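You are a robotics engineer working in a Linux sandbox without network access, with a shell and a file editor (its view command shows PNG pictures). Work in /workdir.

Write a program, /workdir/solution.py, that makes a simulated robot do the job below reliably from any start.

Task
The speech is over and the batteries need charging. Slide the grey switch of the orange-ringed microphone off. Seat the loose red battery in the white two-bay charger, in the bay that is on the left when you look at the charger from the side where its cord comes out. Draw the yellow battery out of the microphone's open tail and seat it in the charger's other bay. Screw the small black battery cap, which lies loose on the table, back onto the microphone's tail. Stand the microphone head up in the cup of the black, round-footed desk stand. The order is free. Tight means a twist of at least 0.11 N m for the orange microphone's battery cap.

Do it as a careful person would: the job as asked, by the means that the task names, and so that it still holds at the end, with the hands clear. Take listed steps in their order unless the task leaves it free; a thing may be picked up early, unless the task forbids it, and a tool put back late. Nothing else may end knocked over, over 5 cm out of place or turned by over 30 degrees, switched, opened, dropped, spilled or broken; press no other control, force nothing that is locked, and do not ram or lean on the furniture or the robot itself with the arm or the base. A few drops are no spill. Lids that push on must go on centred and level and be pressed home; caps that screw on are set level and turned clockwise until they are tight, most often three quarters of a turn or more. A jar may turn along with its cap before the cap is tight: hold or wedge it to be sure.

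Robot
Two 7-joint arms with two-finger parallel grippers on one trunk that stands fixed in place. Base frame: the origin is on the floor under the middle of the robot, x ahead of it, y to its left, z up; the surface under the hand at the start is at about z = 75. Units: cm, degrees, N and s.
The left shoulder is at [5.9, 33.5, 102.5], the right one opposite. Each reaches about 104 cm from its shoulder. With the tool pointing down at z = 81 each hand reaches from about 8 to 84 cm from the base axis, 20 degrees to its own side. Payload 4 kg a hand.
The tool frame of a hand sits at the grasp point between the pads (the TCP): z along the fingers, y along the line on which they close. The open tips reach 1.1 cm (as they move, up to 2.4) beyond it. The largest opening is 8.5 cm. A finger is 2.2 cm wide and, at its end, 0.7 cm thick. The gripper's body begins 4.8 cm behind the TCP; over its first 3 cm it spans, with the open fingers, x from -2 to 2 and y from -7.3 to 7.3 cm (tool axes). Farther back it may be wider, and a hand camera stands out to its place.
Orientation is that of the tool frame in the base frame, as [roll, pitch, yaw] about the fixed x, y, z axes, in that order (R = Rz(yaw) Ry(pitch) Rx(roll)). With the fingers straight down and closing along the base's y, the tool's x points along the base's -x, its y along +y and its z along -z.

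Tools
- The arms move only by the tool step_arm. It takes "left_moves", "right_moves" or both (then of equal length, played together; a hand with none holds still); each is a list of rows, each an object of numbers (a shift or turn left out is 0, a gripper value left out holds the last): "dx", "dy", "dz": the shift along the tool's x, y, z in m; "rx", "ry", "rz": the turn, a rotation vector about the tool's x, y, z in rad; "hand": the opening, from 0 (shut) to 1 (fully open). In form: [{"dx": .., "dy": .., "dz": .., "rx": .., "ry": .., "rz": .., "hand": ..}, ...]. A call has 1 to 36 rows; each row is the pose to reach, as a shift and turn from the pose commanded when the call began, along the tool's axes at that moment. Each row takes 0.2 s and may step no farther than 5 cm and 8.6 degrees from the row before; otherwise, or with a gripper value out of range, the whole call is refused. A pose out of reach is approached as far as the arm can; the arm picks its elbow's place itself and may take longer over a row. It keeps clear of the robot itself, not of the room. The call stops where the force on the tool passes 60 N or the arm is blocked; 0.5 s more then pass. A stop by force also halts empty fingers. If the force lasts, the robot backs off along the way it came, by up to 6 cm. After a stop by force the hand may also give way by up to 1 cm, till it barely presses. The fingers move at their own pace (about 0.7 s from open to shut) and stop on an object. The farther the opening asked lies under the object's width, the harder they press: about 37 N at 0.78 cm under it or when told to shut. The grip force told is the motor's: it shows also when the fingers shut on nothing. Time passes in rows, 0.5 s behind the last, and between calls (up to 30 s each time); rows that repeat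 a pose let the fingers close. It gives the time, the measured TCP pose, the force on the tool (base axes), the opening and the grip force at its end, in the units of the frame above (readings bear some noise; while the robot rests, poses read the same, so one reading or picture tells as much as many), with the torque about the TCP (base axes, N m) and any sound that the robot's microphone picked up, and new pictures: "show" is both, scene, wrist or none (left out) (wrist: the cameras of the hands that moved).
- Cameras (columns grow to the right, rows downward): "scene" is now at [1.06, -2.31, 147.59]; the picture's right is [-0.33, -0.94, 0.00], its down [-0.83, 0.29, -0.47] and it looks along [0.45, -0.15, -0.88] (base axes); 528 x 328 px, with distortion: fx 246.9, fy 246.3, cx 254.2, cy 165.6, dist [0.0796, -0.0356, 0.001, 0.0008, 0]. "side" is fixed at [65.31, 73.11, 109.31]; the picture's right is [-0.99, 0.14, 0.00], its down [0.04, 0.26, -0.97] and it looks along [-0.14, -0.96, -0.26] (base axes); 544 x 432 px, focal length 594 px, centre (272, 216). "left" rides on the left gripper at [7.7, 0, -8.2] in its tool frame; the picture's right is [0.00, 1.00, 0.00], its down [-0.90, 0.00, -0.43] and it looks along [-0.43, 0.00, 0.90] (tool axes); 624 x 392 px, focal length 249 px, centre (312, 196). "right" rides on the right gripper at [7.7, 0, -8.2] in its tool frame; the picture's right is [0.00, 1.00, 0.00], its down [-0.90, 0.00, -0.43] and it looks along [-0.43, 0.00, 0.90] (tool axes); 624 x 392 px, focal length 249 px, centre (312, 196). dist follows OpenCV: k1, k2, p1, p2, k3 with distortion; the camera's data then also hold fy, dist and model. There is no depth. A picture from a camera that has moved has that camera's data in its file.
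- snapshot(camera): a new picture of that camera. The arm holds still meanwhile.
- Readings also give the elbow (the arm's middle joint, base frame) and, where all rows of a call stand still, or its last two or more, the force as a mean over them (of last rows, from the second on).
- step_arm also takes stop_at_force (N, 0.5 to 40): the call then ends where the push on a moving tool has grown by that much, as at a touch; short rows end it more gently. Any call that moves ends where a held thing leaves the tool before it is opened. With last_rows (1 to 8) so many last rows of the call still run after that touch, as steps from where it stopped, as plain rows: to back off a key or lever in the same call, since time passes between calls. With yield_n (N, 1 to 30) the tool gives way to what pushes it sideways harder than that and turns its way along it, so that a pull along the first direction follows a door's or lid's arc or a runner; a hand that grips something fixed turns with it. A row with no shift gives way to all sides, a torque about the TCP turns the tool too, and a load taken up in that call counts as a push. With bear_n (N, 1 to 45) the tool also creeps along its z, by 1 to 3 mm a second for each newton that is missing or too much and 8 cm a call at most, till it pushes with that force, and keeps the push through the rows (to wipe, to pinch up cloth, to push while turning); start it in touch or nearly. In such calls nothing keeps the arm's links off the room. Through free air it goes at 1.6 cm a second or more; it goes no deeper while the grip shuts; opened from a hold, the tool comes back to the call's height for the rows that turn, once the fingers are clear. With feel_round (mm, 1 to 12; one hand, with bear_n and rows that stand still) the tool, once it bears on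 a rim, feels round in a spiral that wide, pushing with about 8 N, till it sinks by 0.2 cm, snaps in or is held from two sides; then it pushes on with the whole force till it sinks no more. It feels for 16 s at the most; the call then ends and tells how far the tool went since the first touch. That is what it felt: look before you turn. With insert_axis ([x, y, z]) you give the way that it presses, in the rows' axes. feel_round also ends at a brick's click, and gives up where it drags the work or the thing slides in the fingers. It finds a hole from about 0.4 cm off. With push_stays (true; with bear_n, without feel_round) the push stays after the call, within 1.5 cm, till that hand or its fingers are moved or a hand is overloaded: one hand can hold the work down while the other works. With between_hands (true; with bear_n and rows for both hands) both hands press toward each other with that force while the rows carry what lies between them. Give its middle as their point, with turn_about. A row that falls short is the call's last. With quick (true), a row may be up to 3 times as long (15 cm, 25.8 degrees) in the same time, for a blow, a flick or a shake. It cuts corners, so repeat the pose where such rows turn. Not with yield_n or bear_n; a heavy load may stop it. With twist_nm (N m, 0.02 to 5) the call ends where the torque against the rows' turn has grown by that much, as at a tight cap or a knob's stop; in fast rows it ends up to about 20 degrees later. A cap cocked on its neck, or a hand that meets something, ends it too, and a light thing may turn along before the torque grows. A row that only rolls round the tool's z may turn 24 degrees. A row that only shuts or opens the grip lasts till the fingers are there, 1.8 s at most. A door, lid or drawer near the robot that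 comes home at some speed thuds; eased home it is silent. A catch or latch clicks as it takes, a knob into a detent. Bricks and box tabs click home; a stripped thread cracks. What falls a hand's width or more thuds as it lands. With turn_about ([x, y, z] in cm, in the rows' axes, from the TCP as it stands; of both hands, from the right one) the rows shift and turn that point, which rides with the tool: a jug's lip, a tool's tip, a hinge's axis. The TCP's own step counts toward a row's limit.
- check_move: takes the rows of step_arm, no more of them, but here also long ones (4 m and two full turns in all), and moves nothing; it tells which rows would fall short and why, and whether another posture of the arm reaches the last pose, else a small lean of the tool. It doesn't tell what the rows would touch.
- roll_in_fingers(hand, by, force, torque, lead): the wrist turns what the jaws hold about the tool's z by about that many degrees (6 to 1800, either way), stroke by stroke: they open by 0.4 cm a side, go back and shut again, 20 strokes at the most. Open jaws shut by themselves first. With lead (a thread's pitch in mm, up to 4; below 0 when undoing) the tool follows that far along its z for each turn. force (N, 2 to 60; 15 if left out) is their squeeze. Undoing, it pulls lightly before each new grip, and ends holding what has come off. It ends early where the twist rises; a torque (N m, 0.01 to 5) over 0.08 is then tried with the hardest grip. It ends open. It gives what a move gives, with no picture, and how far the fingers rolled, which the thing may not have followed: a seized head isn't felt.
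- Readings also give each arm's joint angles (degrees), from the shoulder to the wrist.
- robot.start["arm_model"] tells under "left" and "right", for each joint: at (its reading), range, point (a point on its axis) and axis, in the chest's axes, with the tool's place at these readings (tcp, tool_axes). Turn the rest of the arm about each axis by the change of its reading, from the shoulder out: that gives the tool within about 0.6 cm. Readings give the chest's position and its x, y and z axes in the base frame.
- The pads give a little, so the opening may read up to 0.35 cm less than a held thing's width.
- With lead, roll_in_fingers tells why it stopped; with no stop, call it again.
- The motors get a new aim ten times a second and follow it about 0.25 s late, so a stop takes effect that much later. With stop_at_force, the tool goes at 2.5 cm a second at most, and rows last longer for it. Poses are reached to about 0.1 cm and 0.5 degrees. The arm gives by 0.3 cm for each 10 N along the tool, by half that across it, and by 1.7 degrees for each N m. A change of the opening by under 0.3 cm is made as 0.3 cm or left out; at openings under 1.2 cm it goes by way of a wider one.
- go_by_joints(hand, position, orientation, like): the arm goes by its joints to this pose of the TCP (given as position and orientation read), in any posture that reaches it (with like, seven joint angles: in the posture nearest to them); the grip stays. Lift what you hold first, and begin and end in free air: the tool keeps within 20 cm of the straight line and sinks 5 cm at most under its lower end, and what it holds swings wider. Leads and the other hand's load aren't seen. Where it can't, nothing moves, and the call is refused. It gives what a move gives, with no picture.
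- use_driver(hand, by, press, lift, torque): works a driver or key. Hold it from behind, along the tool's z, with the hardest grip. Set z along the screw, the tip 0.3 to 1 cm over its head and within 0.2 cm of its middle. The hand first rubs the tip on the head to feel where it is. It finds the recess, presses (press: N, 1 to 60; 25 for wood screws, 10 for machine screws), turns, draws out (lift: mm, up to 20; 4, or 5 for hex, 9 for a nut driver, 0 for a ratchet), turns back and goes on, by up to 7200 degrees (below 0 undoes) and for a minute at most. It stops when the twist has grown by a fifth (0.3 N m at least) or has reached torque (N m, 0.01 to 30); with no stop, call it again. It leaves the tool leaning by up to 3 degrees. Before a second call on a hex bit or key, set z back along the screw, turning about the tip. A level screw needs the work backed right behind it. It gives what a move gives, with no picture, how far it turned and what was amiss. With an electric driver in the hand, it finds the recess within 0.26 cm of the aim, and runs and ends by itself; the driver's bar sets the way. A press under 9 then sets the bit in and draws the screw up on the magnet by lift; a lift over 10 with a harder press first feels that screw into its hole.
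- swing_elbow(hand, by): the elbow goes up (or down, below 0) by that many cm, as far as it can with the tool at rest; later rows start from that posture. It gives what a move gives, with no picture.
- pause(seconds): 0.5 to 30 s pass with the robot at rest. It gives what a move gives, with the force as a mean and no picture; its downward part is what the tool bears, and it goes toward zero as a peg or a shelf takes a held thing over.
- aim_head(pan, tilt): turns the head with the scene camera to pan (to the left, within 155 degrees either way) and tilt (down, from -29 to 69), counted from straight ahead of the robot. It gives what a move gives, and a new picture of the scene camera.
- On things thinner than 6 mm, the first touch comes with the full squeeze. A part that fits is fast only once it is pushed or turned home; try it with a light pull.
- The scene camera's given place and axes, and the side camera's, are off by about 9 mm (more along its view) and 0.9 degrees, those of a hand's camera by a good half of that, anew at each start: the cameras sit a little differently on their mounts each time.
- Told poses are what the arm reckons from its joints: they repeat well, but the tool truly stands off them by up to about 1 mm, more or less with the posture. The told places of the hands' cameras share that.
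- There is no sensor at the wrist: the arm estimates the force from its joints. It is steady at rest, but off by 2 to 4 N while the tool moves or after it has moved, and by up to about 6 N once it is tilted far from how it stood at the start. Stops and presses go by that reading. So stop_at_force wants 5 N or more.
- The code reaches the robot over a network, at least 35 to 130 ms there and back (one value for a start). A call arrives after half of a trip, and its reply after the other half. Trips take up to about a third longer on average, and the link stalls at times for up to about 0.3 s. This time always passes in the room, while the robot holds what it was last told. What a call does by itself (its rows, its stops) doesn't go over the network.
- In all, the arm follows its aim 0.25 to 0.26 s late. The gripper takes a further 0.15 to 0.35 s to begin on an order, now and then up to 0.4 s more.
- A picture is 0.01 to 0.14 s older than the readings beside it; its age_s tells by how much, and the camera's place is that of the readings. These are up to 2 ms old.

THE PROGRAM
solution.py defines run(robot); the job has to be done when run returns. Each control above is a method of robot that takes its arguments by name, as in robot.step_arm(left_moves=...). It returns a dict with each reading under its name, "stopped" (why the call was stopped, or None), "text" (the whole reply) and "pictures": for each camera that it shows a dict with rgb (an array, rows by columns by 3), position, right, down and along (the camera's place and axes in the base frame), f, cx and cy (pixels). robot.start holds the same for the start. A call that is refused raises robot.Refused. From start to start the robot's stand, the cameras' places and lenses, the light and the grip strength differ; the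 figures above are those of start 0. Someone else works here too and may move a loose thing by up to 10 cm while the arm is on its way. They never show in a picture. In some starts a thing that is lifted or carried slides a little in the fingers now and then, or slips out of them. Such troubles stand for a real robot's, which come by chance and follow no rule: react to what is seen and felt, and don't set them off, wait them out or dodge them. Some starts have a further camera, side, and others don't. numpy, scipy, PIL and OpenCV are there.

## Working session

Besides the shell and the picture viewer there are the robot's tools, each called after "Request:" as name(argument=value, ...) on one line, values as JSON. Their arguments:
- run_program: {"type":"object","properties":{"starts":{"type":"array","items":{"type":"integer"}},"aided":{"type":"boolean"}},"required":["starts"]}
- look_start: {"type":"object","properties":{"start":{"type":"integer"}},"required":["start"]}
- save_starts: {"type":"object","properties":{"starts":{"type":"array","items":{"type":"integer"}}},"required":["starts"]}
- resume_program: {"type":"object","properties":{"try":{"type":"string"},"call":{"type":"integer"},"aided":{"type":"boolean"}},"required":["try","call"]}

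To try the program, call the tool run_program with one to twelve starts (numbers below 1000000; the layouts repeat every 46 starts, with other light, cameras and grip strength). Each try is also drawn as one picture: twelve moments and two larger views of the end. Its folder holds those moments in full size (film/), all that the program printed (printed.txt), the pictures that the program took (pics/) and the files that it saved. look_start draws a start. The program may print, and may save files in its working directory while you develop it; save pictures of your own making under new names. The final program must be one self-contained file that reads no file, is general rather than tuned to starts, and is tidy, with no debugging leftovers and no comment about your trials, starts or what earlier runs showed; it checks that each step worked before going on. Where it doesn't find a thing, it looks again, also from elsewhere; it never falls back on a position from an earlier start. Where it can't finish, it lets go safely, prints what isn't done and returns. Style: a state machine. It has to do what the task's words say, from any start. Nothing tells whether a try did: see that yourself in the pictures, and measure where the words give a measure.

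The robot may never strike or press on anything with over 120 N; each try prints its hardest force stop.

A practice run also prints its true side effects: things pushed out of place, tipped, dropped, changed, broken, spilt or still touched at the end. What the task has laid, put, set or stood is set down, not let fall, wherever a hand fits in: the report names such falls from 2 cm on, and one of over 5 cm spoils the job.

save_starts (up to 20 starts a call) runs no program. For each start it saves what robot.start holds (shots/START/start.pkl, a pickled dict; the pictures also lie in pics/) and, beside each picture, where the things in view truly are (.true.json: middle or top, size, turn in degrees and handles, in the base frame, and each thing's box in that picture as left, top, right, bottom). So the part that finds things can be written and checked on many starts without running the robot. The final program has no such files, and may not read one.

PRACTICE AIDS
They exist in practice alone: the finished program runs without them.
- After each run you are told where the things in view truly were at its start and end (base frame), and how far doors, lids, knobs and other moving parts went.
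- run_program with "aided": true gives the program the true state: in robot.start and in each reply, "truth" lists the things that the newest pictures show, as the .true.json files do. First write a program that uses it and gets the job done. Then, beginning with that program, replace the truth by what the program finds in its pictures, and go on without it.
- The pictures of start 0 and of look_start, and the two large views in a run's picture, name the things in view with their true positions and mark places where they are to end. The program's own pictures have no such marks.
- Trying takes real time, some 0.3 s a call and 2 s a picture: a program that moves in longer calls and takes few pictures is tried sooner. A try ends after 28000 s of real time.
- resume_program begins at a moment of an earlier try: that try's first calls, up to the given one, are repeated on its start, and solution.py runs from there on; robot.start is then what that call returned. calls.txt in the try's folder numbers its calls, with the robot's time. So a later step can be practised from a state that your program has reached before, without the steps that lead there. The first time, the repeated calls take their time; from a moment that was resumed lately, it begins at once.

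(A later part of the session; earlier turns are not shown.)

```bash
cd /workdir/dev; cat p6*.py p7*.py
```

```text
# ---------------------------------------------------------------- colours

def ramp(value, zero, one):
    return np.clip((value - zero) / (one - zero), 0, 1)


def warm(hue, width):
    """A test for a vivid colour between yellow (hue 0) and red (hue 1)."""
    def test(colours):
        red, green, blue = np.moveaxis(colours, -1, 0)
        off_hue = np.abs((red - green) / np.maximum(red - blue, 0.01) - hue)
        return ramp(red - blue, 0.45, 0.8) * ramp(off_hue, 1.6 * width, width)
    return test


RED, ORANGE, YELLOW = warm(1.0, 0.18), warm(0.38, 0.28), warm(0.12, 0.17)


def white(colours):
    return ramp(colours.min(-1), 1.3, 1.9)


def silver(colours):
    return ramp(colours.min(-1), 0.9, 1.5)


def black(colours):
    return ramp(colours.max(-1), 1.6, 1.1) * ramp(colours[..., 0] - colours[..., 2], 0.3, 0.12)


def mean_share(values):
    values = np.concatenate(values)
    return float(values.sum() / (len(values) + 2))


def share(test, points, pictures):
    """How many of the points pass a colour test, over the pictures that show them."""
    return mean_share([test(picture.colours(points)) for picture in pictures])


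def band(test, shape, pose, low, high, pictures):
    """How much of a band round a turned shape passes a colour test."""
    sides = [pose.to_world(shape.facing(pose.to_local(picture.camera.p), low, high)) for picture in pictures]
    return mean_share([test(picture.colours(side)) for picture, side in zip(pictures, sides)])


def disc(radius):
    return cv2.getStructuringElement(cv2.MORPH_ELLIPSE, (2 * int(radius) + 1,) * 2)


def patches(test, pictures, grid, z, width, number):
    """The places at height z at which patches of a colour, not much wider than that, stand out most."""
    views = [grid.view(picture, test(picture.tones).astype(np.float32), z) for picture in pictures]
    colour = sum(image * clear for image, clear in views) / (sum(clear for _, clear in views) + 0.5)
    narrow = cv2.morphologyEx(colour, cv2.MORPH_TOPHAT, disc(0.75 * width / grid.step))
    spots = peaks(blur(narrow, (0.5 + 0.25 * width) / grid.step), grid, number, apart=width)
    return [at_height(spot, z) for spot in spots]


# ---------------------------------------------------------------- the things of the job

def lying(point, degrees, tilt=0.0):
    """The pose of a turned shape that lies with its z axis at that bearing, and its x axis up."""
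    return Pose(point, axes_from(heading(degrees) + Z * np.tan(np.radians(tilt)), Z))


def on_level(reach, degrees=0.0):
    """The freedoms of a thing on a level surface."""
    return slides(reach, X, Y) + (pivots(degrees, Z) if degrees else [])


def propped(reach, degrees):
    """The further freedoms of a thing that lies on something else."""
    return slides(reach, Z) + pivots(degrees, X, Y)


class Thing:
    """A thing of the job: its shape, how it is told by its colours, and where it was last seen."""

    name, shape, width = None, None, None
    enough = 0.2
    pose = None

    def likeness(self, pose, pictures):
        """How well the colours suit the thing at a pose, from 0 to 1."""
        low, high = self.shape.profile[[0, -1], 0]
        return band(black, self.shape, pose, low + 0.3, high - 0.3, pictures)

    def guesses(self, pictures, grid):
        """Rounds of the search, the usual way to rest first: groups of likely poses, and their freedoms."""
        raise NotImplementedError

    def leeway(self, reach):
        """The freedoms to be a little off its pose, where it rests."""
        return on_level(reach)

    def match(self, guess, pictures, freedoms, colour_weight=1.0):
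        pose, quality = fit(self.shape, guess, pictures, freedoms)
        return quality * self.likeness(pose, pictures) ** colour_weight, pose

    def search(self, pictures, grid):
        """The thing's pose in the pictures, or None. Of each group of guesses the two likeliest are fitted."""
        for groups, freedoms in self.guesses(pictures, grid):
            rated = [sorted([(self.likeness(guess, pictures), guess) for guess in group], key=first)[-2:] for group in groups]
            matches = [self.match(guess, pictures, freedoms) for promise, guess in sum(rated, []) if promise > 0.15]
            score, pose = max(matches, key=first, default=(0, None))
            if score > self.enough:
                return pose
        return None

    def confirm(self, pictures, freedoms, guesses=(), demand=0.7):
        """Whether the pictures show the thing near its pose, or clearly better near another guess; if so, the pose is
        corrected. Colours count for less here, since a hand close by casts its shadow."""
        matches = [self.match(guess, pictures, freedoms, 0.3) for guess in (self.pose, *guesses)]
        score, pose = max(matches, key=lambda match: match[0] * (1.2 if match is matches[0] else 1))
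        if score > demand * self.enough:
            self.pose = pose
        return self.pose is pose

    def outlined(self, poses, pictures, grid):
        """Guesses by the outline alone, for a thing that rests in one of the given ways."""
        found = []
        for pose in poses:
            scores = scan(self.shape, pose, pictures, grid)
            found += [(scores[grid.index(spot)], pose.at(at_height(spot, pose.p[2]))) for spot in peaks(scores, grid, 3)]
        return [[pose] for _, pose in sorted(found, key=first)[-4:]]


class Cell(Thing):
    """A battery; its z axis points to the white plus end."""

    shape, width, length, enough = CELL, 1.4, 4.9, 0.27

    def __init__(self, name, colour, side):
        self.name, self.colour = name, colour
        self.bay = lying([0, 2.7 * side, ChargerShape.TOP + self.width / 2], 0)

    def two_toned(self, pose, low, pictures):
        """How much more of its hue shows on the body, from a height on, than on the plus end; be it in shadow."""
        def hued(colours):
            return self.colour(2.3 * colours / (colours.max(-1, keepdims=True) + 0.1))
        return band(hued, CELL, pose, low, 0.9, pictures) - band(hued, CELL, pose, 1.5, 2.1, pictures)

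    def likeness(self, pose, pictures):
        body = band(self.colour, CELL, pose, -2.1, 0.9, pictures)
        beside = max(band(self.colour, CELL, pose.shifted(way * pose.y), -2, 0.8, pictures) for way in (2, -2))
        end = band(white, CELL, pose, 1.45, 2.1, pictures)
        return (ramp(body, 0, 0.55) * (1 - beside) * ramp(end, -0.15, 0.85) ** 0.5
                * ramp(self.two_toned(pose, 0.3, pictures), -0.01, 0.3))

    def lies_in(self, charger, pictures):
        """Whether its bay shows its colour, with the white end at the plus sign."""
        return self.two_toned(charger.pose @ self.bay, -2.1, pictures) > 0.3

    def leeway(self, reach):
        return on_level(reach, 10) + (propped(0.3, 6) if self.pose.p[2] > TABLE + 1 else [])

    def guesses(self, pictures, grid):
        for height, freedoms in ((0, []), (2.2, propped(0.8, 12)), (0.9, propped(0.8, 12))):
            spots = patches(self.colour, pictures, grid, TABLE + height + 1, 2.0, 8)
            yield ([[lying(spot - 0.3 * Z + 0.6 * heading(a), a) for a in range(half, half + 180, 20)]
                    for spot in spots for half in (0, 180)], on_level(0.8, 14) + freedoms)


class Microphone(Thing):
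    """Its origin is the end of its threaded neck, and z points to its head."""

    name, shape, width, enough = "microphone", MICROPHONE, 3.55, 0.16
    NECK_HEIGHT, TILT, KNOB_HEIGHT = 1.56, 3.0, 2.35

    def likeness(self, pose, pictures):
        head = share(silver, pose.to_world([[x, y, 18.3] for x in (-1, 0, 1) for y in (-1, 0, 1)]), pictures)
        return (ramp(band(ORANGE, self.shape, pose, 15.2, 15.8, pictures), -0.3, 0.5) * ramp(head, -0.3, 0.6)
                * band(black, self.shape, pose, 2, 14, pictures))

    def leeway(self, reach):
        return on_level(reach) + slides(0.2, Z) + pivots(4 * reach, Z, lever=-10 * self.pose.z)

    def holds_cell(self, pictures):
        return bool(self.pose) and band(YELLOW, CELL, self.pose, -1.2, -0.2, pictures) > 0.3

    def guesses(self, pictures, grid):
        spots = patches(ORANGE, pictures, grid, TABLE + 3.6, 1.8, 12)
        for height, freedoms in ((0, []), (1, propped(1.5, 6))):
            yield ([[lying(at_height(spot, TABLE + self.NECK_HEIGHT + height) - 15.5 * heading(a), a, self.TILT)
                     for a in range(0, 360, 10)] for spot in spots], on_level(1.6, 8) + freedoms)

    def knob(self, pictures):
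        """The switch's grey knob: how far it is from the neck's end and how far round from the x axis, or None."""
        along, around = np.arange(7.5, 13.5, 0.05), np.arange(-90, 90, 1.5)
        spokes = np.array([heading(a) for a in around])
        points = self.pose.to_world(along[:, None, None] * Z + self.KNOB_HEIGHT * spokes)
        total, weight = 0, 0.3
        for picture in pictures:
            facing = (unit(picture.camera.p - points) * (spokes @ self.pose.R.T)).sum(-1) > 0.35
            seen = facing * picture.sees(points.reshape(-1, 3)).reshape(facing.shape)
            total = total + seen * np.log(sample(picture.tones.min(2), picture.project(points)) + 0.3)
            weight = weight + seen
        tones = cv2.blur((total / weight).astype(np.float32), (13, 15))
        raised = tones[22:-22] - np.maximum(tones[:-44], tones[44:])
        i, j = np.unravel_index(np.argmax(raised[16:]), raised[16:].shape)
        return (along[38 + i], around[j]) if raised[16 + i, j] > 0.15 else None


class Cap(Thing):
    """The battery cap; its z axis points to its mouth."""

    name, shape, width, enough = "battery cap", CAP, 3.3, 0.3

    def leeway(self, reach):
        return on_level(reach, 10 if abs(self.pose.z[2]) < 0.5 else 0)

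    @staticmethod
    def resting(spot, axes):
        """Its pose on the table at a spot, on an end or on its side."""
        return Pose(at_height(spot, TABLE + (1.78 if abs(axes[2, 2]) > 0.7 else 1.64)), axes)

    def guesses(self, pictures, grid):
        yield self.outlined([Pose(Z * (TABLE + 1.8), axes_from(-Z))], pictures, grid), on_level(0.6)
        yield self.outlined([lying(Z * (TABLE + 1.65), a) for a in range(0, 180, 20)], pictures, grid), on_level(0.6, 16)


class Stand(Thing):
    name, shape, enough = "desk stand", STAND, 0.32
    FLOOR, RIM = 2.0, 9.5

    def guesses(self, pictures, grid):
        yield self.outlined([Pose(TABLE * Z)], pictures, grid), on_level(0.6)


class Charger(Thing):
    name, shape, enough = "charger", ChargerShape(), 0.13

    def likeness(self, pose, pictures):
        top = pose.to_world([[x, y, self.shape.TOP] for x in (-4, 3) for y in (-4.7, 0, 4.7)])
        beside = pose.to_world([[x, y, 0] for x in (-7.5, 0, 7.5) for y in (-8, 0, 8) if x or y])
        return share(white, top, pictures) * (1 - 0.6 * share(white, beside, pictures))

    def leeway(self, reach):
        return on_level(reach, 4)

    def guesses(self, pictures, grid):
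        spots = patches(white, pictures, grid, TABLE + self.shape.TOP, 10, 5)
        yield [[Pose(at_height(spot, TABLE), turn(Z, a)) for a in range(0, 180, 15)] for spot in spots], on_level(1.5, 12)

    def marked(self, pose, pictures):
        """How much darker than the plain top it is where the lamps and plus signs belong, on the cord's side."""
        marks, plain = (share(lambda colours: colours[:, 1], pose.to_world(points), pictures)
                        for points in (self.shape.MARKS, self.shape.MARKS * [0.8, 0, 1]))
        return max(1 - marks / max(plain, 0.1), 0.0)

    def charges(self, cell, picture):
        """Whether one of the two lamps of the battery's bay is lit."""
        lamps = np.array([lamp for lamp in self.shape.MARKS[:4] if lamp[1] * cell.bay.p[1] > 0])
        lamps, plain = (picture.colours(self.pose.to_world(points))[:, 1] for points in (lamps, lamps * [1, 0, 1]))
        return len(lamps) < 2 or len(plain) < 2 or lamps.max() > 0.65 * plain.mean()

    def search(self, pictures, grid):
        found = super().search(pictures, grid)
        if found is None:
            return None
        turns = [self.match(found.turned(turn(Z, a)), pictures, on_level(0.7, 2)) for a in range(0, 360, 90)]
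        turns = sorted([(score * self.marked(pose, pictures), pose) for score, pose in turns], key=first)
        return turns[-1][1] if turns[-1][0] > 1.5 * turns[-2][0] + 0.005 else None
# ---------------------------------------------------------------- room on the table

FLOOR_PLAN = TableGrid(0.5)
Placed = namedtuple("Placed", "shape pose")


def relief(things):
    """How high the things stand over each spot of the table."""
    heights = np.zeros(FLOOR_PLAN.xy.shape[:2], np.float32)
    for thing in things:
        points = thing.pose.to_world(thing.shape.bulk)
        np.maximum.at(heights, FLOOR_PLAN.index(points), points[:, 2] - TABLE + 0.2)
    return heights


def covered(picture):
    """Where a picture shows something other than the plain table."""
    tones = blur(picture.tones, 1.2)
    sharp = np.linalg.norm(blur(picture.edges, 0.8), axis=2) > 0.42
    coloured = (tones.max(2) - tones.min(2) > 0.6) | (tones.min(2) > 1.9)
    return cv2.morphologyEx((sharp | coloured).astype(np.uint8), cv2.MORPH_CLOSE, disc(5)).astype(np.float32)


def find_clutter(pictures, known):
    """How high other things than the known ones may stand: the room through which no picture shows bare table."""
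    covers = [covered(picture) for picture in pictures]
    standing = cv2.dilate(relief(known), disc(3)) == 0
    heights = np.zeros(standing.shape, np.float32)
    for height in np.arange(0.3, 12):
        views = [FLOOR_PLAN.view(picture, cover, TABLE + height) for picture, cover in zip(pictures, covers)]
        seen = sum(clear for _, clear in views)
        bare = sum((1 - cover) * clear for cover, clear in views)
        standing &= bare < np.maximum(0.6, 0.26 * seen)
        heights[standing] = height + 0.7
    return heights * (cv2.boxFilter(np.sign(heights), -1, (7, 7), normalize=False) > 3.5)


def hand_bulk(opening):
    """Points on a gripper, its camera and the wrist behind it, in tool axes."""
    tip, span = tip_reach(opening), 5.2 + opening / 4
    fingers = [(x, side * (opening / 2 + thickness), tip - up) for x in (-1.1, 1.1) for side in (1, -1)
               for thickness, up in ((0, 0), (0.7, 0), (1.3, 2.2), (1.9, 4.4))]
    return np.vstack([fingers, lattice((-2, -span, -7.8), (2, span, -4.8), 2), lattice((4, -2.3, -10), (9.7, 2.3, -7.3), 2),
                      *[circle(z * Z, 4.7, 2)[0] for z in range(-31, -9, 3)]])


def load_bulk(thing, hold):
    """Points on a gripper and the thing that it holds, in tool axes."""
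    return np.vstack([hand_bulk(thing.width), hold.to_world(thing.shape.bulk[::7])])


class Room:
    """What stands in the hands' way, and how much free table there is round each spot."""

    def __init__(self, clutter, things):
        heights = np.maximum(clutter, relief(things))
        self.heights = [cv2.dilate(heights, disc(margin)) for margin in range(3)]
        blocked = (heights > 0) | (cv2.dilate(heights, disc(6)) > 6)
        self.free = cv2.distanceTransform((~blocked).astype(np.uint8), cv2.DIST_L2, 5) * FLOOR_PLAN.step

    def intrusions(self, poses, bulk):
        """How deep the bulk dips into the things or the table at any of the poses, for ever wider margins round
        the things; below 0 if it stays clear."""
        points = np.vstack([pose.to_world(bulk) for pose in poses])
        spots = FLOOR_PLAN.index(points)
        return np.array([(TABLE + heights[spots] - points[:, 2]).max() for heights in self.heights])

    def crowding(self, poses, opening):
        """A cost for the hand's coming too near to something at these poses."""
        return float(np.maximum(self.intrusions(poses, hand_bulk(opening)), 0) @ [3, 1.5, 1])

    def route(self, start, end, bulk, extra_roll=0.0):
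        """Tool poses from above one pose to above another, just high enough to clear everything."""
        poses = [start] + between(start, end, extra_roll, step=3.4, angle=14)
        rise = max(self.intrusions(poses, bulk)[-1] + 1.0, 2.0)
        return [pose.raised(rise) for pose in poses]

    def vacancies(self, points, radius, spacing=1.5):
        """Shifts along the table that leave that much free table round the points, the shortest first."""
        shifts = lattice((-24, -24, 0), (24, 24, 0), spacing)
        free = self.free[FLOOR_PLAN.index(np.asarray(points)[None] + shifts[:, None])].min(1)
        return shifts[np.argsort(np.linalg.norm(shifts, axis=1) + 12 * np.maximum(radius - free, 0))]
```

```bash
cd /workdir/dev; cat p8*.py p2*.py
```

```text
# ---------------------------------------------------------------- handling things

HOVER = 5.0
STEADY = 0.5
MAIN_VIEWS = ((48, 10, 108, -110), (54, 6, 106, -45), (72, 6, 108, -10), (56, 16, 103, 50))
FURTHER_VIEWS = ((40, 14, 110, -90), (60, 0, 104, -70), (80, 12, 108, 0), (70, 30, 108, 20), (46, 30, 110, 70))


def pointing_down(degrees, lean=0.0):
    """Tool axes with the camera at that bearing, and the fingers leaning from straight down toward it."""
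    return axes_from(heading(degrees) * np.sin(np.radians(lean)) - Z * np.cos(np.radians(lean)), heading(degrees))


def viewing(target, degrees, slope, distance):
    """The tool pose from which the camera looks at a target along a bearing, sloping down by so many degrees."""
    along = heading(degrees) * np.cos(np.radians(slope)) - Z * np.sin(np.radians(slope))
    return Pose(target - distance * along, axes_from(along, heading(degrees - 90))) @ CAMERA_MOUNT.inverse()


def gripping(point, axes, beyond, width):
    """The tool pose at which the fingertips, shut on that width, reach so far beyond a point."""
    return Pose(point, axes).backed(tip_reach(width) - beyond)


def across(along, side, lean, beyond, width):
    """A grip across a lying thing, in its axes: the camera on the side of +z or -z, the fingers leaning that way."""
    fingers = side * Z * np.sin(np.radians(lean)) - X * np.cos(np.radians(lean))
    return gripping(along * Z, axes_from(fingers, side * Z), beyond, width)


class Hands:
    """What the two arms can do with the things on the table."""

    def __init__(self, robot, things):
        self.rig = Rig(robot)
        self.arms = [self.rig.left, self.rig.right]
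        self.things = things
        self.clutter = relief([])
        self.misses = []

    def other(self, arm):
        return self.arms[arm is self.rig.left]

    def room(self, *leaving_out):
        return Room(self.clutter, [thing for thing in self.things if thing.pose and thing not in leaving_out])

    def park(self, arm):
        rest = Pose([38, 38 * arm.kinematics.outward, 108], pointing_down(0))
        if arm.aim.gap(rest)[0] > 1:
            arm.cross(rest, arm.kinematics.best_posture(rest)[0])

    def set_out(self, arms, plans, costs=None, opening=None, checked=None):
        """Bring one of the arms to the first pose of the easiest plan; the other one makes way unless it is busy."""
        ways = [way for arm in arms for way in arm.ways(plans, costs or [0] * len(plans)) if np.isfinite(way.cost)]
        for way in sorted(ways, key=first)[:5]:
            if not self.other(way.arm).busy:
                self.park(self.other(way.arm))
            if way.arm.begin(way, opening, checked):
                return way
        raise Setback("no arm finds a way to its work")

    def survey(self, views):
        """Pictures of the table from above, by both hands."""
        pictures = []
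        for arm in self.arms:
            side = arm.kinematics.outward
            for x, y, z, degrees in views:
                try:
                    self.set_out([arm], [[viewing(np.array([x, side * y, TABLE]), side * degrees, 90, z - TABLE)]],
                                 opening=None if arm.opening > FULL_OPENING - 0.2 else FULL_OPENING)
                except Setback:
                    continue
                pictures.append(arm.picture())
        return pictures

    @staticmethod
    def sight(thing, pictures):
        """Find a thing on the table afresh, near where it was. Gives how far it has moved."""
        before = thing.pose
        found = thing.search(pictures, TableGrid(0.4, before.p[:2] - 16, before.p[:2] + 16))
        if not thing.confirm(pictures, thing.leeway(0.7), [found] if found else []):
            raise Setback(f"the {thing.name} is not where it was")
        distance, angle = thing.pose.gap(before)
        return distance + angle / 10

    @staticmethod
    def sight_held(arm, pictures):
        """Find out how the load lies in the fingers; it may have slid or swung between the pads.
        The next moves count from where the tool truly is, which makes up for its lag behind the aim."""
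        thing = arm.load
        tool = arm.aim = arm.pose
        thing.pose = tool @ arm.hold
        pads = tool.to_world([0, 0, 1.5])
        freedoms = slides(0.4, tool.x, tool.z) + slides(0.12, tool.y) + pivots(5, tool.y, lever=thing.pose.p - pads)
        guesses = [thing.pose.turned(turn(tool.y, swung), pads).shifted(sideways * tool.x - down * Z)
                   for swung, sideways, down in product((0, 9, -9), (0, 0.7, -0.7), (0, 0.7))]
        if arm.opening < thing.width - 0.6 or not thing.confirm(pictures, freedoms, guesses[1:], 0.5):
            raise Setback(f"the {thing.name} does not sit in the fingers as it should")
        arm.hold = tool.inverse() @ thing.pose

    def hindrance(self, room, tool, opening):
        """A cost for gripping at a tool pose: the hand is crowded there, or a like grip has missed before."""
        alike = [norm(tool.p - miss.p) < 1 and abs(tool.y @ miss.y) > 0.96 for miss in self.misses]
        return room.crowding([tool], opening) + 4 * sum(alike)

    def least_hindrance(self, thing, grips, opening):
        room = self.room(thing)
        return min(self.hindrance(room, thing.pose @ grip, opening) for grip in grips)

    def approach(self, arms, thing, options, opening):
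        """Hover over a thing, for the easiest of the options, and look at it from there. The options are given by a
        function of the room, as (grip in the thing's axes, the tool poses that are to follow, cost).
        Gives the arm, the grip and the option's number."""
        for _ in range(6):
            room = self.room(thing)
            grips, onward, costs = zip(*options(room))
            tools = [thing.pose @ grip for grip in grips]
            way = self.set_out(arms, [[tool.raised(HOVER), tool, *poses] for tool, poses in zip(tools, onward)],
                               [cost + self.hindrance(room, tool, opening) for tool, cost in zip(tools, costs)], opening)
            if self.sight(thing, [arm.picture() for arm in self.arms if arm is way.arm or arm.load is thing]) < STEADY:
                return way.arm, grips[way.number], way.number
        raise Setback(f"the {thing.name} does not stay in one place")

    def grasp(self, arm, thing, tool, width=None):
        """From above, put the fingers round a thing and shut them on it. That squares it between the pads."""
        arm.move(tool.at(at_height(tool.p, arm.aim.p[2])))
        self.misses.append(tool)
        if arm.feel(tool, 8):
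            if arm.pose.gap(tool)[0] > 0.5:
                raise Setback(f"the fingers met something before they were round the {thing.name}")
            arm.move(arm.aim.raised(0.1))
        if abs(arm.grip(0) + 0.1 - (width or thing.width)) > 0.45:
            raise Setback(f"the fingers did not shut on the {thing.name}")
        self.misses.pop()
        hold = arm.pose.inverse() @ thing.pose
        arm.hold = Pose(hold.p * (X + Z), axes_from(hold.z * (Y if abs(hold.z[1]) > 0.7 else X + Z), hold.x))
        arm.busy, arm.load, arm.origin = True, thing, thing.pose
        thing.pose = arm.pose @ arm.hold

    def carry(self, arm, poses, costs=(0,)):
        """Carry the load low over the table to above the easiest of these poses for it. Gives that pose."""
        room, bulk = self.room(arm.load), load_bulk(arm.load, arm.hold)
        routes = []
        for pose, cost in zip(poses, costs):
            tool = pose @ arm.hold.inverse()
            for roll in (0, 360, -360) if arm.aim.gap(tool)[1] > 110 else (0,):
                route = room.route(arm.aim, tool, bulk, roll) + [tool]
                routes.append((arm.strain(route) + cost + len(route) / 100, route, pose))
        for cost, route, pose in sorted(routes, key=first)[:5]:
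            if np.isfinite(cost) and arm.allows(arm.path(route)):
                arm.move(route[0], step=1.2)
                arm.move(*route[1:-1])
                arm.load.pose = arm.pose @ arm.hold
                return pose
        raise Setback(f"the {arm.name} arm finds no way to carry the {arm.load.name}")

    @staticmethod
    def lower(arm, pose):
        """Bring the load down toward a pose until it touches."""
        arm.feel((pose @ arm.hold.inverse()).raised(-0.8), 6)
        if arm.opening < arm.load.width - 0.6:
            raise Setback(f"the {arm.load.name} slipped out of the fingers")
        arm.load.pose = arm.pose @ arm.hold

    def put_down(self, arm, poses):
        """Set the load down in one of the poses, the earlier ones preferred, and let go."""
        thing, pose = arm.load, self.carry(arm, poses, 0.2 * np.arange(len(poses)))
        self.lower(arm, pose)
        arm.let_go()
        thing.pose = pose
# ---------------------------------------------------------------- arm kinematics

class Kinematics:
    """Forward and inverse kinematics of one arm, for many postures at once."""

    SEEDS = np.array([[swivel, 45, twist, 85, 0, bend, roll]
                      for swivel, twist in ((-45, -75), (-20, -45), (0, -15), (20, 10), (45, 40))
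                      for bend in (55, -50) for roll in (-120, 0, 120)], float)

    def __init__(self, model, chest):
        self.rest = np.array(model["at"], float)
        self.low, self.high = np.array(model["range"], float).T
        self.points = chest.to_world(model["point"])
        self.axes = unit(np.array(model["axis"]) @ chest.R.T)
        tool_axes = np.array(model["tool_axes"])
        self.tool = chest @ Pose(model["tcp"], axes_from(tool_axes[2], tool_axes[0]))
        self.shoulder = self.points[1]
        self.outward = np.sign(self.shoulder[1])
        self.skews = [np.cross(np.eye(3), axis) for axis in self.axes]

    def forward(self, q):
        """Tool positions and rotations, and the joints' points and axes."""
        R = np.tile(np.eye(3), (len(q), 1, 1))
        t = np.zeros((len(q), 3))
        points, axes = [], []
        for point, axis, K, a in zip(self.points, self.axes, self.skews, np.radians(q - self.rest).T):
            points.append(R @ point + t)
            axes.append(R @ axis)
            R = R @ (np.eye(3) + np.sin(a)[:, None, None] * K + (1 - np.cos(a))[:, None, None] * (K @ K))
            t = points[-1] - R @ point
        return R @ self.tool.p + t, R @ self.tool.R, np.stack(points, 1), np.stack(axes, 1)

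    def strain(self, q, elbow):
        """How awkward postures are: joints near their ends, shoulder or wrist flipped, elbow low or inward."""
        ends = np.exp((self.low + 12 - q) / 12) + np.exp((q - self.high + 12) / 12)
        flipped = np.exp((5 - q[:, 1]) / 10) + np.exp((np.abs(q[:, 4]) - 110) / 15)
        sag = np.exp((self.shoulder[2] + 2 - elbow[:, 2]) / 8)
        tuck = np.exp((-22 - self.outward * (elbow[:, 1] - self.shoulder[1])) / 8)
        return ends.sum(1) + flipped + sag + tuck

    def solve(self, q, pose, rounds):
        """Bring postures to a pose by the least joint motion, as the arm does. Also gives their strain,
        which is infinite where the pose is out of reach."""
        for i in range(rounds + 1):
            p, R, points, axes = self.forward(q)
            miss = np.hstack([(pose.p - p) / 30, Rotation.from_matrix(pose.R @ R.transpose(0, 2, 1)).as_rotvec()])
            if i == rounds:
                return q, np.where(np.linalg.norm(miss, axis=1) < 0.01, self.strain(q, points[:, 3]), np.inf)
            J = np.concatenate([np.cross(axes, p[:, None] - points) / 30, axes], 2)
            step = np.degrees(J @ np.linalg.solve(J.transpose(0, 2, 1) @ J + 1e-3 * np.eye(6), miss[..., None]))[..., 0]
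            step *= 25 / np.maximum(25, np.abs(step).max(1, keepdims=True))
            q = np.clip(q + step, self.low + 1, self.high - 1)

    def follow(self, q, poses):
        """For each posture, the worst strain that it meets in running through closely spaced poses."""
        worst = np.zeros(len(q))
        for pose in poses:
            q, strain = self.solve(q, pose, 3)
            worst = np.maximum(worst, strain)
            if not np.isfinite(worst).any():
                break
        return worst

    def best_posture(self, entry, poses=()):
        """The posture at the entry pose from which the poses are easiest to run through, and that strain."""
        q, strain = self.solve(self.SEEDS, entry, 16)
        q, strain = q[np.isfinite(strain)], strain[np.isfinite(strain)]
        if not len(q):
            return None, np.inf
        strain = np.maximum(strain, self.follow(q, poses))
        return q[np.argmin(strain)], float(strain.min())
```

```bash
cd /workdir/dev; sed -n 1,330p p9*.py
```

```text
# ---------------------------------------------------------------- the job

class Goal(Enum):
    SWITCH = "switching the microphone off"
    RED = "seating the red battery in the charger"
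    YELLOW = "moving the yellow battery from the microphone to the charger"
    CAP = "screwing the battery cap on"
    STAND = "standing the microphone in the desk stand"


class State(Enum):
    LOOK = auto()
    CHOOSE = auto()
    SWITCH_OFF = auto()
    DRAW_CELL = auto()
    FREE_CELL = auto()
    TAKE_CELL = auto()
    SEAT_CELL = auto()
    PRESS_CELL = auto()
    STAGE_CAP = auto()
    ERECT_MICROPHONE = auto()
    SET_CAP = auto()
    TIGHTEN_CAP = auto()
    TAKE_MICROPHONE = auto()
    STAND_MICROPHONE = auto()
    CHECK_STAND = auto()
    RECOVER = auto()
    FINISH = auto()


MISHAPS = (Setback, ArithmeticError, LookupError, ValueError, cv2.error)
TRIES = 6
SWITCH_ON, SWITCH_OFF = 11.0, 10.0
MICROPHONE_GRIP = across(7.5, -1, 0, 1.3, Microphone.width)
CELL_GRIPS = [across(along, side, 0, 0.55, Cell.width) for along in (0, 0.7, -0.7) for side in (1, -1)]
POST_HEIGHT = 1.25
CAP_DEPTH = 1.8
CAP_SET, CAP_HOME = -1.15, -0.9
TWIST = 0.2


class Job:
    """The state machine. Each state is a method that gives the next state; a setback leads to RECOVER."""

    def __init__(self, robot):
        self.charger, self.stand, self.microphone, self.cap = Charger(), Stand(), Microphone(), Cap()
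        self.red, self.yellow = Cell("red battery", RED, -1), Cell("yellow battery", YELLOW, 1)
        self.hands = Hands(robot, [self.charger, self.stand, self.microphone, self.cap, self.red, self.yellow])
        self.cells = {Goal.RED: self.red, Goal.YELLOW: self.yellow}
        self.goal, self.done, self.setbacks = None, set(), Counter()
        self.calibrated = self.yellow_drawn = self.cap_on = False
        self.holder = self.yaw = self.cap_axes = None

    def run(self):
        state = State.LOOK
        while state is not State.FINISH:
            try:
                state = getattr(self, state.name.lower())()
            except MISHAPS as setback:
                print(f"Setback in {state.name}: {setback}.")
                self.setbacks[self.goal] += 1
                state = State.RECOVER if sum(self.setbacks.values()) < 4 * TRIES else State.FINISH
        self.finish()

    @property
    def head_and_tail_arms(self):
        """The arms on the sides to which the lying microphone's head and tail point."""
        return self.hands.arms if self.microphone.pose.z[1] > 0 else self.hands.arms[::-1]

    # ------------------------------------------------------------ looking and deciding

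    def look(self):
        pictures = self.hands.survey(MAIN_VIEWS)
        if len(pictures) < 4:
            raise Setback("the hands could not look at the table")
        self.calibrated = self.calibrated or calibrate(pictures) < 0.08
        for thing in self.hands.things:
            thing.pose = None
        if not self.locate(pictures):
            pictures += self.hands.survey(FURTHER_VIEWS)
            self.locate(pictures)
        self.hands.clutter = find_clutter(pictures, [thing for thing in self.hands.things if thing.pose])
        return State.CHOOSE

    def locate(self, pictures):
        """Search the pictures for what has not been found. Gives whether everything is found now."""
        grid, microphone = TableGrid(0.4), self.microphone
        for thing in (self.charger, self.stand, microphone):
            thing.pose = thing.pose or thing.search(pictures, grid)
        for goal, cell in self.cells.items():
            if self.charger.pose and cell.lies_in(self.charger, pictures):
                cell.pose = self.charger.pose @ cell.bay
                if goal not in self.done:
                    cell.confirm(pictures, on_level(0.8, 15) + propped(0.8, 12))
            elif cell is self.yellow and not self.yellow_drawn and microphone.holds_cell(pictures):
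                cell.pose = microphone.pose @ Pose(0.9 * Z)
            else:
                cell.pose = cell.pose or cell.search(pictures, grid)
                self.yellow_drawn |= cell is self.yellow and bool(cell.pose)
                if self.charger.pose:
                    self.done.discard(goal)
        if self.cap_on and Goal.CAP not in self.done and microphone.pose:
            self.cap.pose = microphone.pose @ Pose(CAP_SET * Z)
            self.mark_cap(self.cap.confirm(pictures, slides(0.5, microphone.pose.z) + slides(0.3, Z)))
        if not self.cap_on:
            self.cap.pose = self.cap.pose or self.cap.search(pictures, grid)
        return all(thing.pose for thing in self.hands.things if thing is not self.cap or not self.cap_on)

    def mark_cap(self, on):
        """From now on the cap counts as a part of the microphone, or as a loose thing."""
        self.cap_on, self.cap.pose = on, None
        self.microphone.shape = CAPPED if on else MICROPHONE

    def choose(self):
        """Take up the first goal that is open and whose things have been found."""
        needs = {Goal.SWITCH: [self.microphone],
                 Goal.RED: [self.red, self.charger],
                 Goal.YELLOW: [self.yellow, self.charger],
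                 Goal.CAP: [self.microphone] + [self.cap] * (not self.cap_on),
                 Goal.STAND: [self.microphone, self.stand]}
        ready = {Goal.CAP: self.yellow_drawn, Goal.STAND: self.cap_on}
        for goal in Goal:
            if goal not in self.done and self.setbacks[goal] < TRIES and ready.get(goal, True):
                self.goal = goal
                for thing in needs[goal]:
                    if not thing.pose:
                        self.setbacks[goal] += 1
                        raise Setback(f"the {thing.name} is nowhere to be seen")
                return self.first_state(goal)
        return State.FINISH

    def first_state(self, goal):
        if goal is Goal.SWITCH:
            return State.SWITCH_OFF
        if goal is Goal.YELLOW and not self.yellow_drawn:
            return State.DRAW_CELL
        if goal in self.cells:
            sits = (self.charger.pose @ self.cell.bay).inverse() @ self.cell.pose
            if norm(sits.p[1:]) < 0.4 and angle_between(sits.z, Z) < 8:
                return State.PRESS_CELL
            crowded = self.hands.least_hindrance(self.cell, CELL_GRIPS, Cell.width + 1) > 3.5
            return State.FREE_CELL if crowded else State.TAKE_CELL
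        if goal is Goal.CAP:
            return State.ERECT_MICROPHONE if self.cap_on or self.cap_is_handy() else State.STAGE_CAP
        return State.TAKE_MICROPHONE

    # ------------------------------------------------------------ the switch

    def steady_microphone(self, arm, grips, width):
        """Hold the microphone where it lies."""
        _, grip, _ = self.hands.approach([arm], self.microphone, lambda room: [(grip, [], i / 2) for i, grip in enumerate(grips)],
                                         width + 2.4)
        self.hands.grasp(arm, self.microphone, self.microphone.pose @ grip, width)
        arm.origin = None

    def switch_off(self):
        """One hand holds the tail; the other one's shut fingertips slide the knob toward the tail."""
        microphone, (pusher, holder) = self.microphone, self.head_and_tail_arms

        def read_knob(*arms):
            pictures = [arm.picture() for arm in arms]
            microphone.confirm(pictures, microphone.leeway(0.4))
            knob = microphone.knob(pictures)
            if knob is None:
                raise Setback("the switch is not in view")
            return knob

        def behind_knob(around, side):
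            spoke = heading(around)
            return microphone.pose @ gripping(12.7 * Z + 1.9 * spoke, axes_from(-spoke, side * np.cross(spoke, Z)), 0, 0)

        self.steady_microphone(holder, [across(3.5, 1, lean, 0.9, 3.4) for lean in (37, 30, 45)], 3.4)
        along, around = read_knob(holder)
        sides = (1, -1)
        plans = [[behind_knob(around, side).backed(4), behind_knob(around, side)] for side in sides]
        side = sides[self.hands.set_out([pusher], plans, [self.hands.room(microphone).crowding(plan, 0) for plan in plans], 0).number]
        for force in (14, 25, 40, 40, None):
            along, around = read_knob(holder, pusher)
            if along < SWITCH_OFF + 0.35:
                break
            if force is None:
                raise Setback("the switch does not slide")
            start = behind_knob(around, side)
            pusher.move(start.backed(1.5))
            if not pusher.feel(start.backed(-0.8), 6, step=0.15):
                raise Setback("the fingertips did not find the microphone's body")
            start = pusher.aim.backed(0.15)
            pusher.move(start)
            pusher.feel(start.shifted(-(1.7 + 0.04 * force) * microphone.pose.z), force, step=0.15)
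            pusher.move(start, start.backed(4), step=1.5)
        self.done.add(Goal.SWITCH)
        self.hands.park(pusher)
        holder.let_go()
        return State.CHOOSE

    # ------------------------------------------------------------ the batteries

    @property
    def cell(self):
        return self.cells[self.goal]

    def draw_cell(self):
        """One hand holds the microphone; the other one draws the battery out and lays it on the table."""
        hands, microphone, cell = self.hands, self.microphone, self.yellow
        holder, puller = self.head_and_tail_arms
        self.steady_microphone(holder, [across(13.5, -1, lean, 1.0, 3.8) for lean in (23, 32, 15)], 3.8)

        def options(room):
            for i, lean in enumerate((27, 18, 38)):
                grip = across(-1.3, 1, lean, 0.45, cell.width)
                drawn = [(microphone.pose @ grip).shifted(-way * microphone.pose.z) for way in (2.5, 5)]
                yield grip, drawn, i / 2 + room.crowding(drawn, cell.width)

        cell.pose = None
        _, grip, _ = hands.approach([puller], microphone, options, 3)
        cell.pose = microphone.pose @ Pose(0.9 * Z)
        hands.grasp(puller, cell, microphone.pose @ grip)
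        puller.origin, start = None, puller.aim
        puller.run(between(start, start.shifted(-5 * microphone.pose.z), step=0.3))
        self.yellow_drawn = puller.pose.gap(start)[0] > 3.8
        if not self.yellow_drawn or puller.opening < cell.width - 0.6:
            raise Setback("the yellow battery did not come out with the fingers")
        cell.pose = puller.pose @ puller.hold
        self.lay_aside(puller)
        holder.let_go()
        return State.CHOOSE

    def lay_aside(self, arm):
        """Lay the battery that the arm holds on the nearest free piece of table."""
        hands, cell = self.hands, arm.load
        level = lying(at_height(cell.pose.p, TABLE + cell.width / 2), bearing(cell.pose.z))
        shifts = hands.room(cell).vacancies(level.to_world(np.outer((-2.5, 0, 2.5), Z)), 3.5)
        places = [level.shifted(shift) for shift in shifts[:4]]
        arm.origin = places[0]
        hands.put_down(arm, places)

    def free_cell(self):
        """Move a battery that lies too near to something, by one of its ends or by both."""
        hands, cell = self.hands, self.cell
        grips = {cell.width: [across(along, side, 0, 0.55, cell.width) for along in (2, -2, 0) for side in (1, -1)],
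                 cell.length: [gripping(aside * Y, axes_from(-X, side * Y), 0.55, cell.length)
                               for aside in (0, 0.55, -0.55) for side in (1, -1)]}
        width = min(grips, key=lambda width: hands.least_hindrance(cell, grips[width], width + 1))
        arm, grip, _ = hands.approach(hands.arms, cell, lambda room: [(grip, [], 0) for grip in grips[width]], width + 1)
        hands.grasp(arm, cell, cell.pose @ grip, width)
        self.lay_aside(arm)
        return State.TAKE_CELL

    def take_cell(self):
        hands, cell = self.hands, self.cell

        def options(room):
            for grip in CELL_GRIPS:
                seated = self.charger.pose @ cell.bay @ grip
                route = room.route(cell.pose @ grip, seated, load_bulk(cell, grip.inverse()))
                yield grip, route + [seated], 1.5 * abs(grip.p[2])

        self.holder, grip, _ = hands.approach(hands.arms, cell, options, cell.width + 1)
        hands.grasp(self.holder, cell, cell.pose @ grip)
        return State.SEAT_CELL

    def seat_cell(self):
        """Carry the battery to its bay, plus end to the plus sign. Dip its minus end in, slide that against its post,
        swing it level and push it in as far as the fingers can go."""
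        hands, cell, arm = self.hands, self.cell, self.holder

        def holding(along, height, tilt):
            return self.charger.pose @ cell.bay @ Pose([height, 0, along], turn(Y, tilt)) @ arm.hold.inverse()

        def plus_end():
            return ((self.charger.pose @ cell.bay).inverse() @ arm.pose @ arm.hold).to_world(2.5 * Z)[0]

        hands.carry(arm, [self.charger.pose @ cell.bay])
        for _ in range(6):
            above = holding(0, 2.2, 0)
            arm.move(above, step=1.5)
            pictures = [arm.picture()]
            hands.sight(self.charger, pictures)
            hands.sight_held(arm, pictures)
            distance, angle = above.gap(holding(0, 2.2, 0))
            if angle_between(holding(0, 2.2, 0).z, -Z) > 14:
                raise Setback(f"the {cell.name} has swung round in the fingers")
            if distance > 0.6 or angle > 5:
                continue
            arm.move(holding(0.45, 2.0, 10))
            arm.feel(holding(0.45, 0.4, 10), 6, step=0.1)
            post = plus_end()
            if post < POST_HEIGHT + 0.4:
                arm.move(holding(0.45, post - 0.23, 10))
                arm.feel([holding(-0.15, post - 0.23, 10), holding(-0.3, post - 0.67, 0)], 9, step=0.06)
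                if plus_end() < post - 0.15:
                    arm.feel(holding(-0.3, -0.6, 0), 22, step=0.12)
                    arm.let_go(back=2.5)
                    cell.pose = self.charger.pose @ cell.bay
                    return State.PRESS_CELL
            arm.move(arm.aim.raised(1.2))
        raise Setback(f"the {cell.name} does not go into its bay")

    def press_cell(self):
        """Press the battery home with the shut fingertips, and check its height, its look and its lamp."""
        hands, cell = self.hands, self.cell
        grips = [cell.bay @ across(0, side, 0, -cell.width / 2, 0) for side in (1, -1)]
        lookout = Pose([-3, 0, -4])
        plans = [[self.charger.pose @ grip @ lookout, self.charger.pose @ grip] for grip in grips]
        way = hands.set_out(hands.arms, plans, opening=0)
        arm = way.arm
        arm.grip(0)
        pictures = [arm.picture()]
        hands.sight(self.charger, pictures)
        cell.pose, home = self.charger.pose @ cell.bay, self.charger.pose @ grips[way.number]
        if not cell.lies_in(self.charger, pictures):
            raise Setback(f"the {cell.name} is not in its bay")
        for force in (24, 40, 40):
            arm.move(home.raised(1.3))
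            arm.feel(home.raised(-0.04 * force), force, step=0.12)
            arm.move(home.raised(1.3))
            arm.feel(home.raised(-0.6), 6, step=0.1)
            height = arm.pose.p[2] - home.p[2]
            arm.move(home.raised(2), home @ lookout)
            picture = arm.picture()
            if abs(height) < 0.25 and cell.lies_in(self.charger, [picture]) and self.charger.charges(cell, picture):
                self.done.add(self.goal)
                return State.CHOOSE
            if height > 0.7:
                break
        raise Setback(f"the {cell.name} does not go home in its bay")

    # ------------------------------------------------------------ the cap

    def cap_is_handy(self):
```

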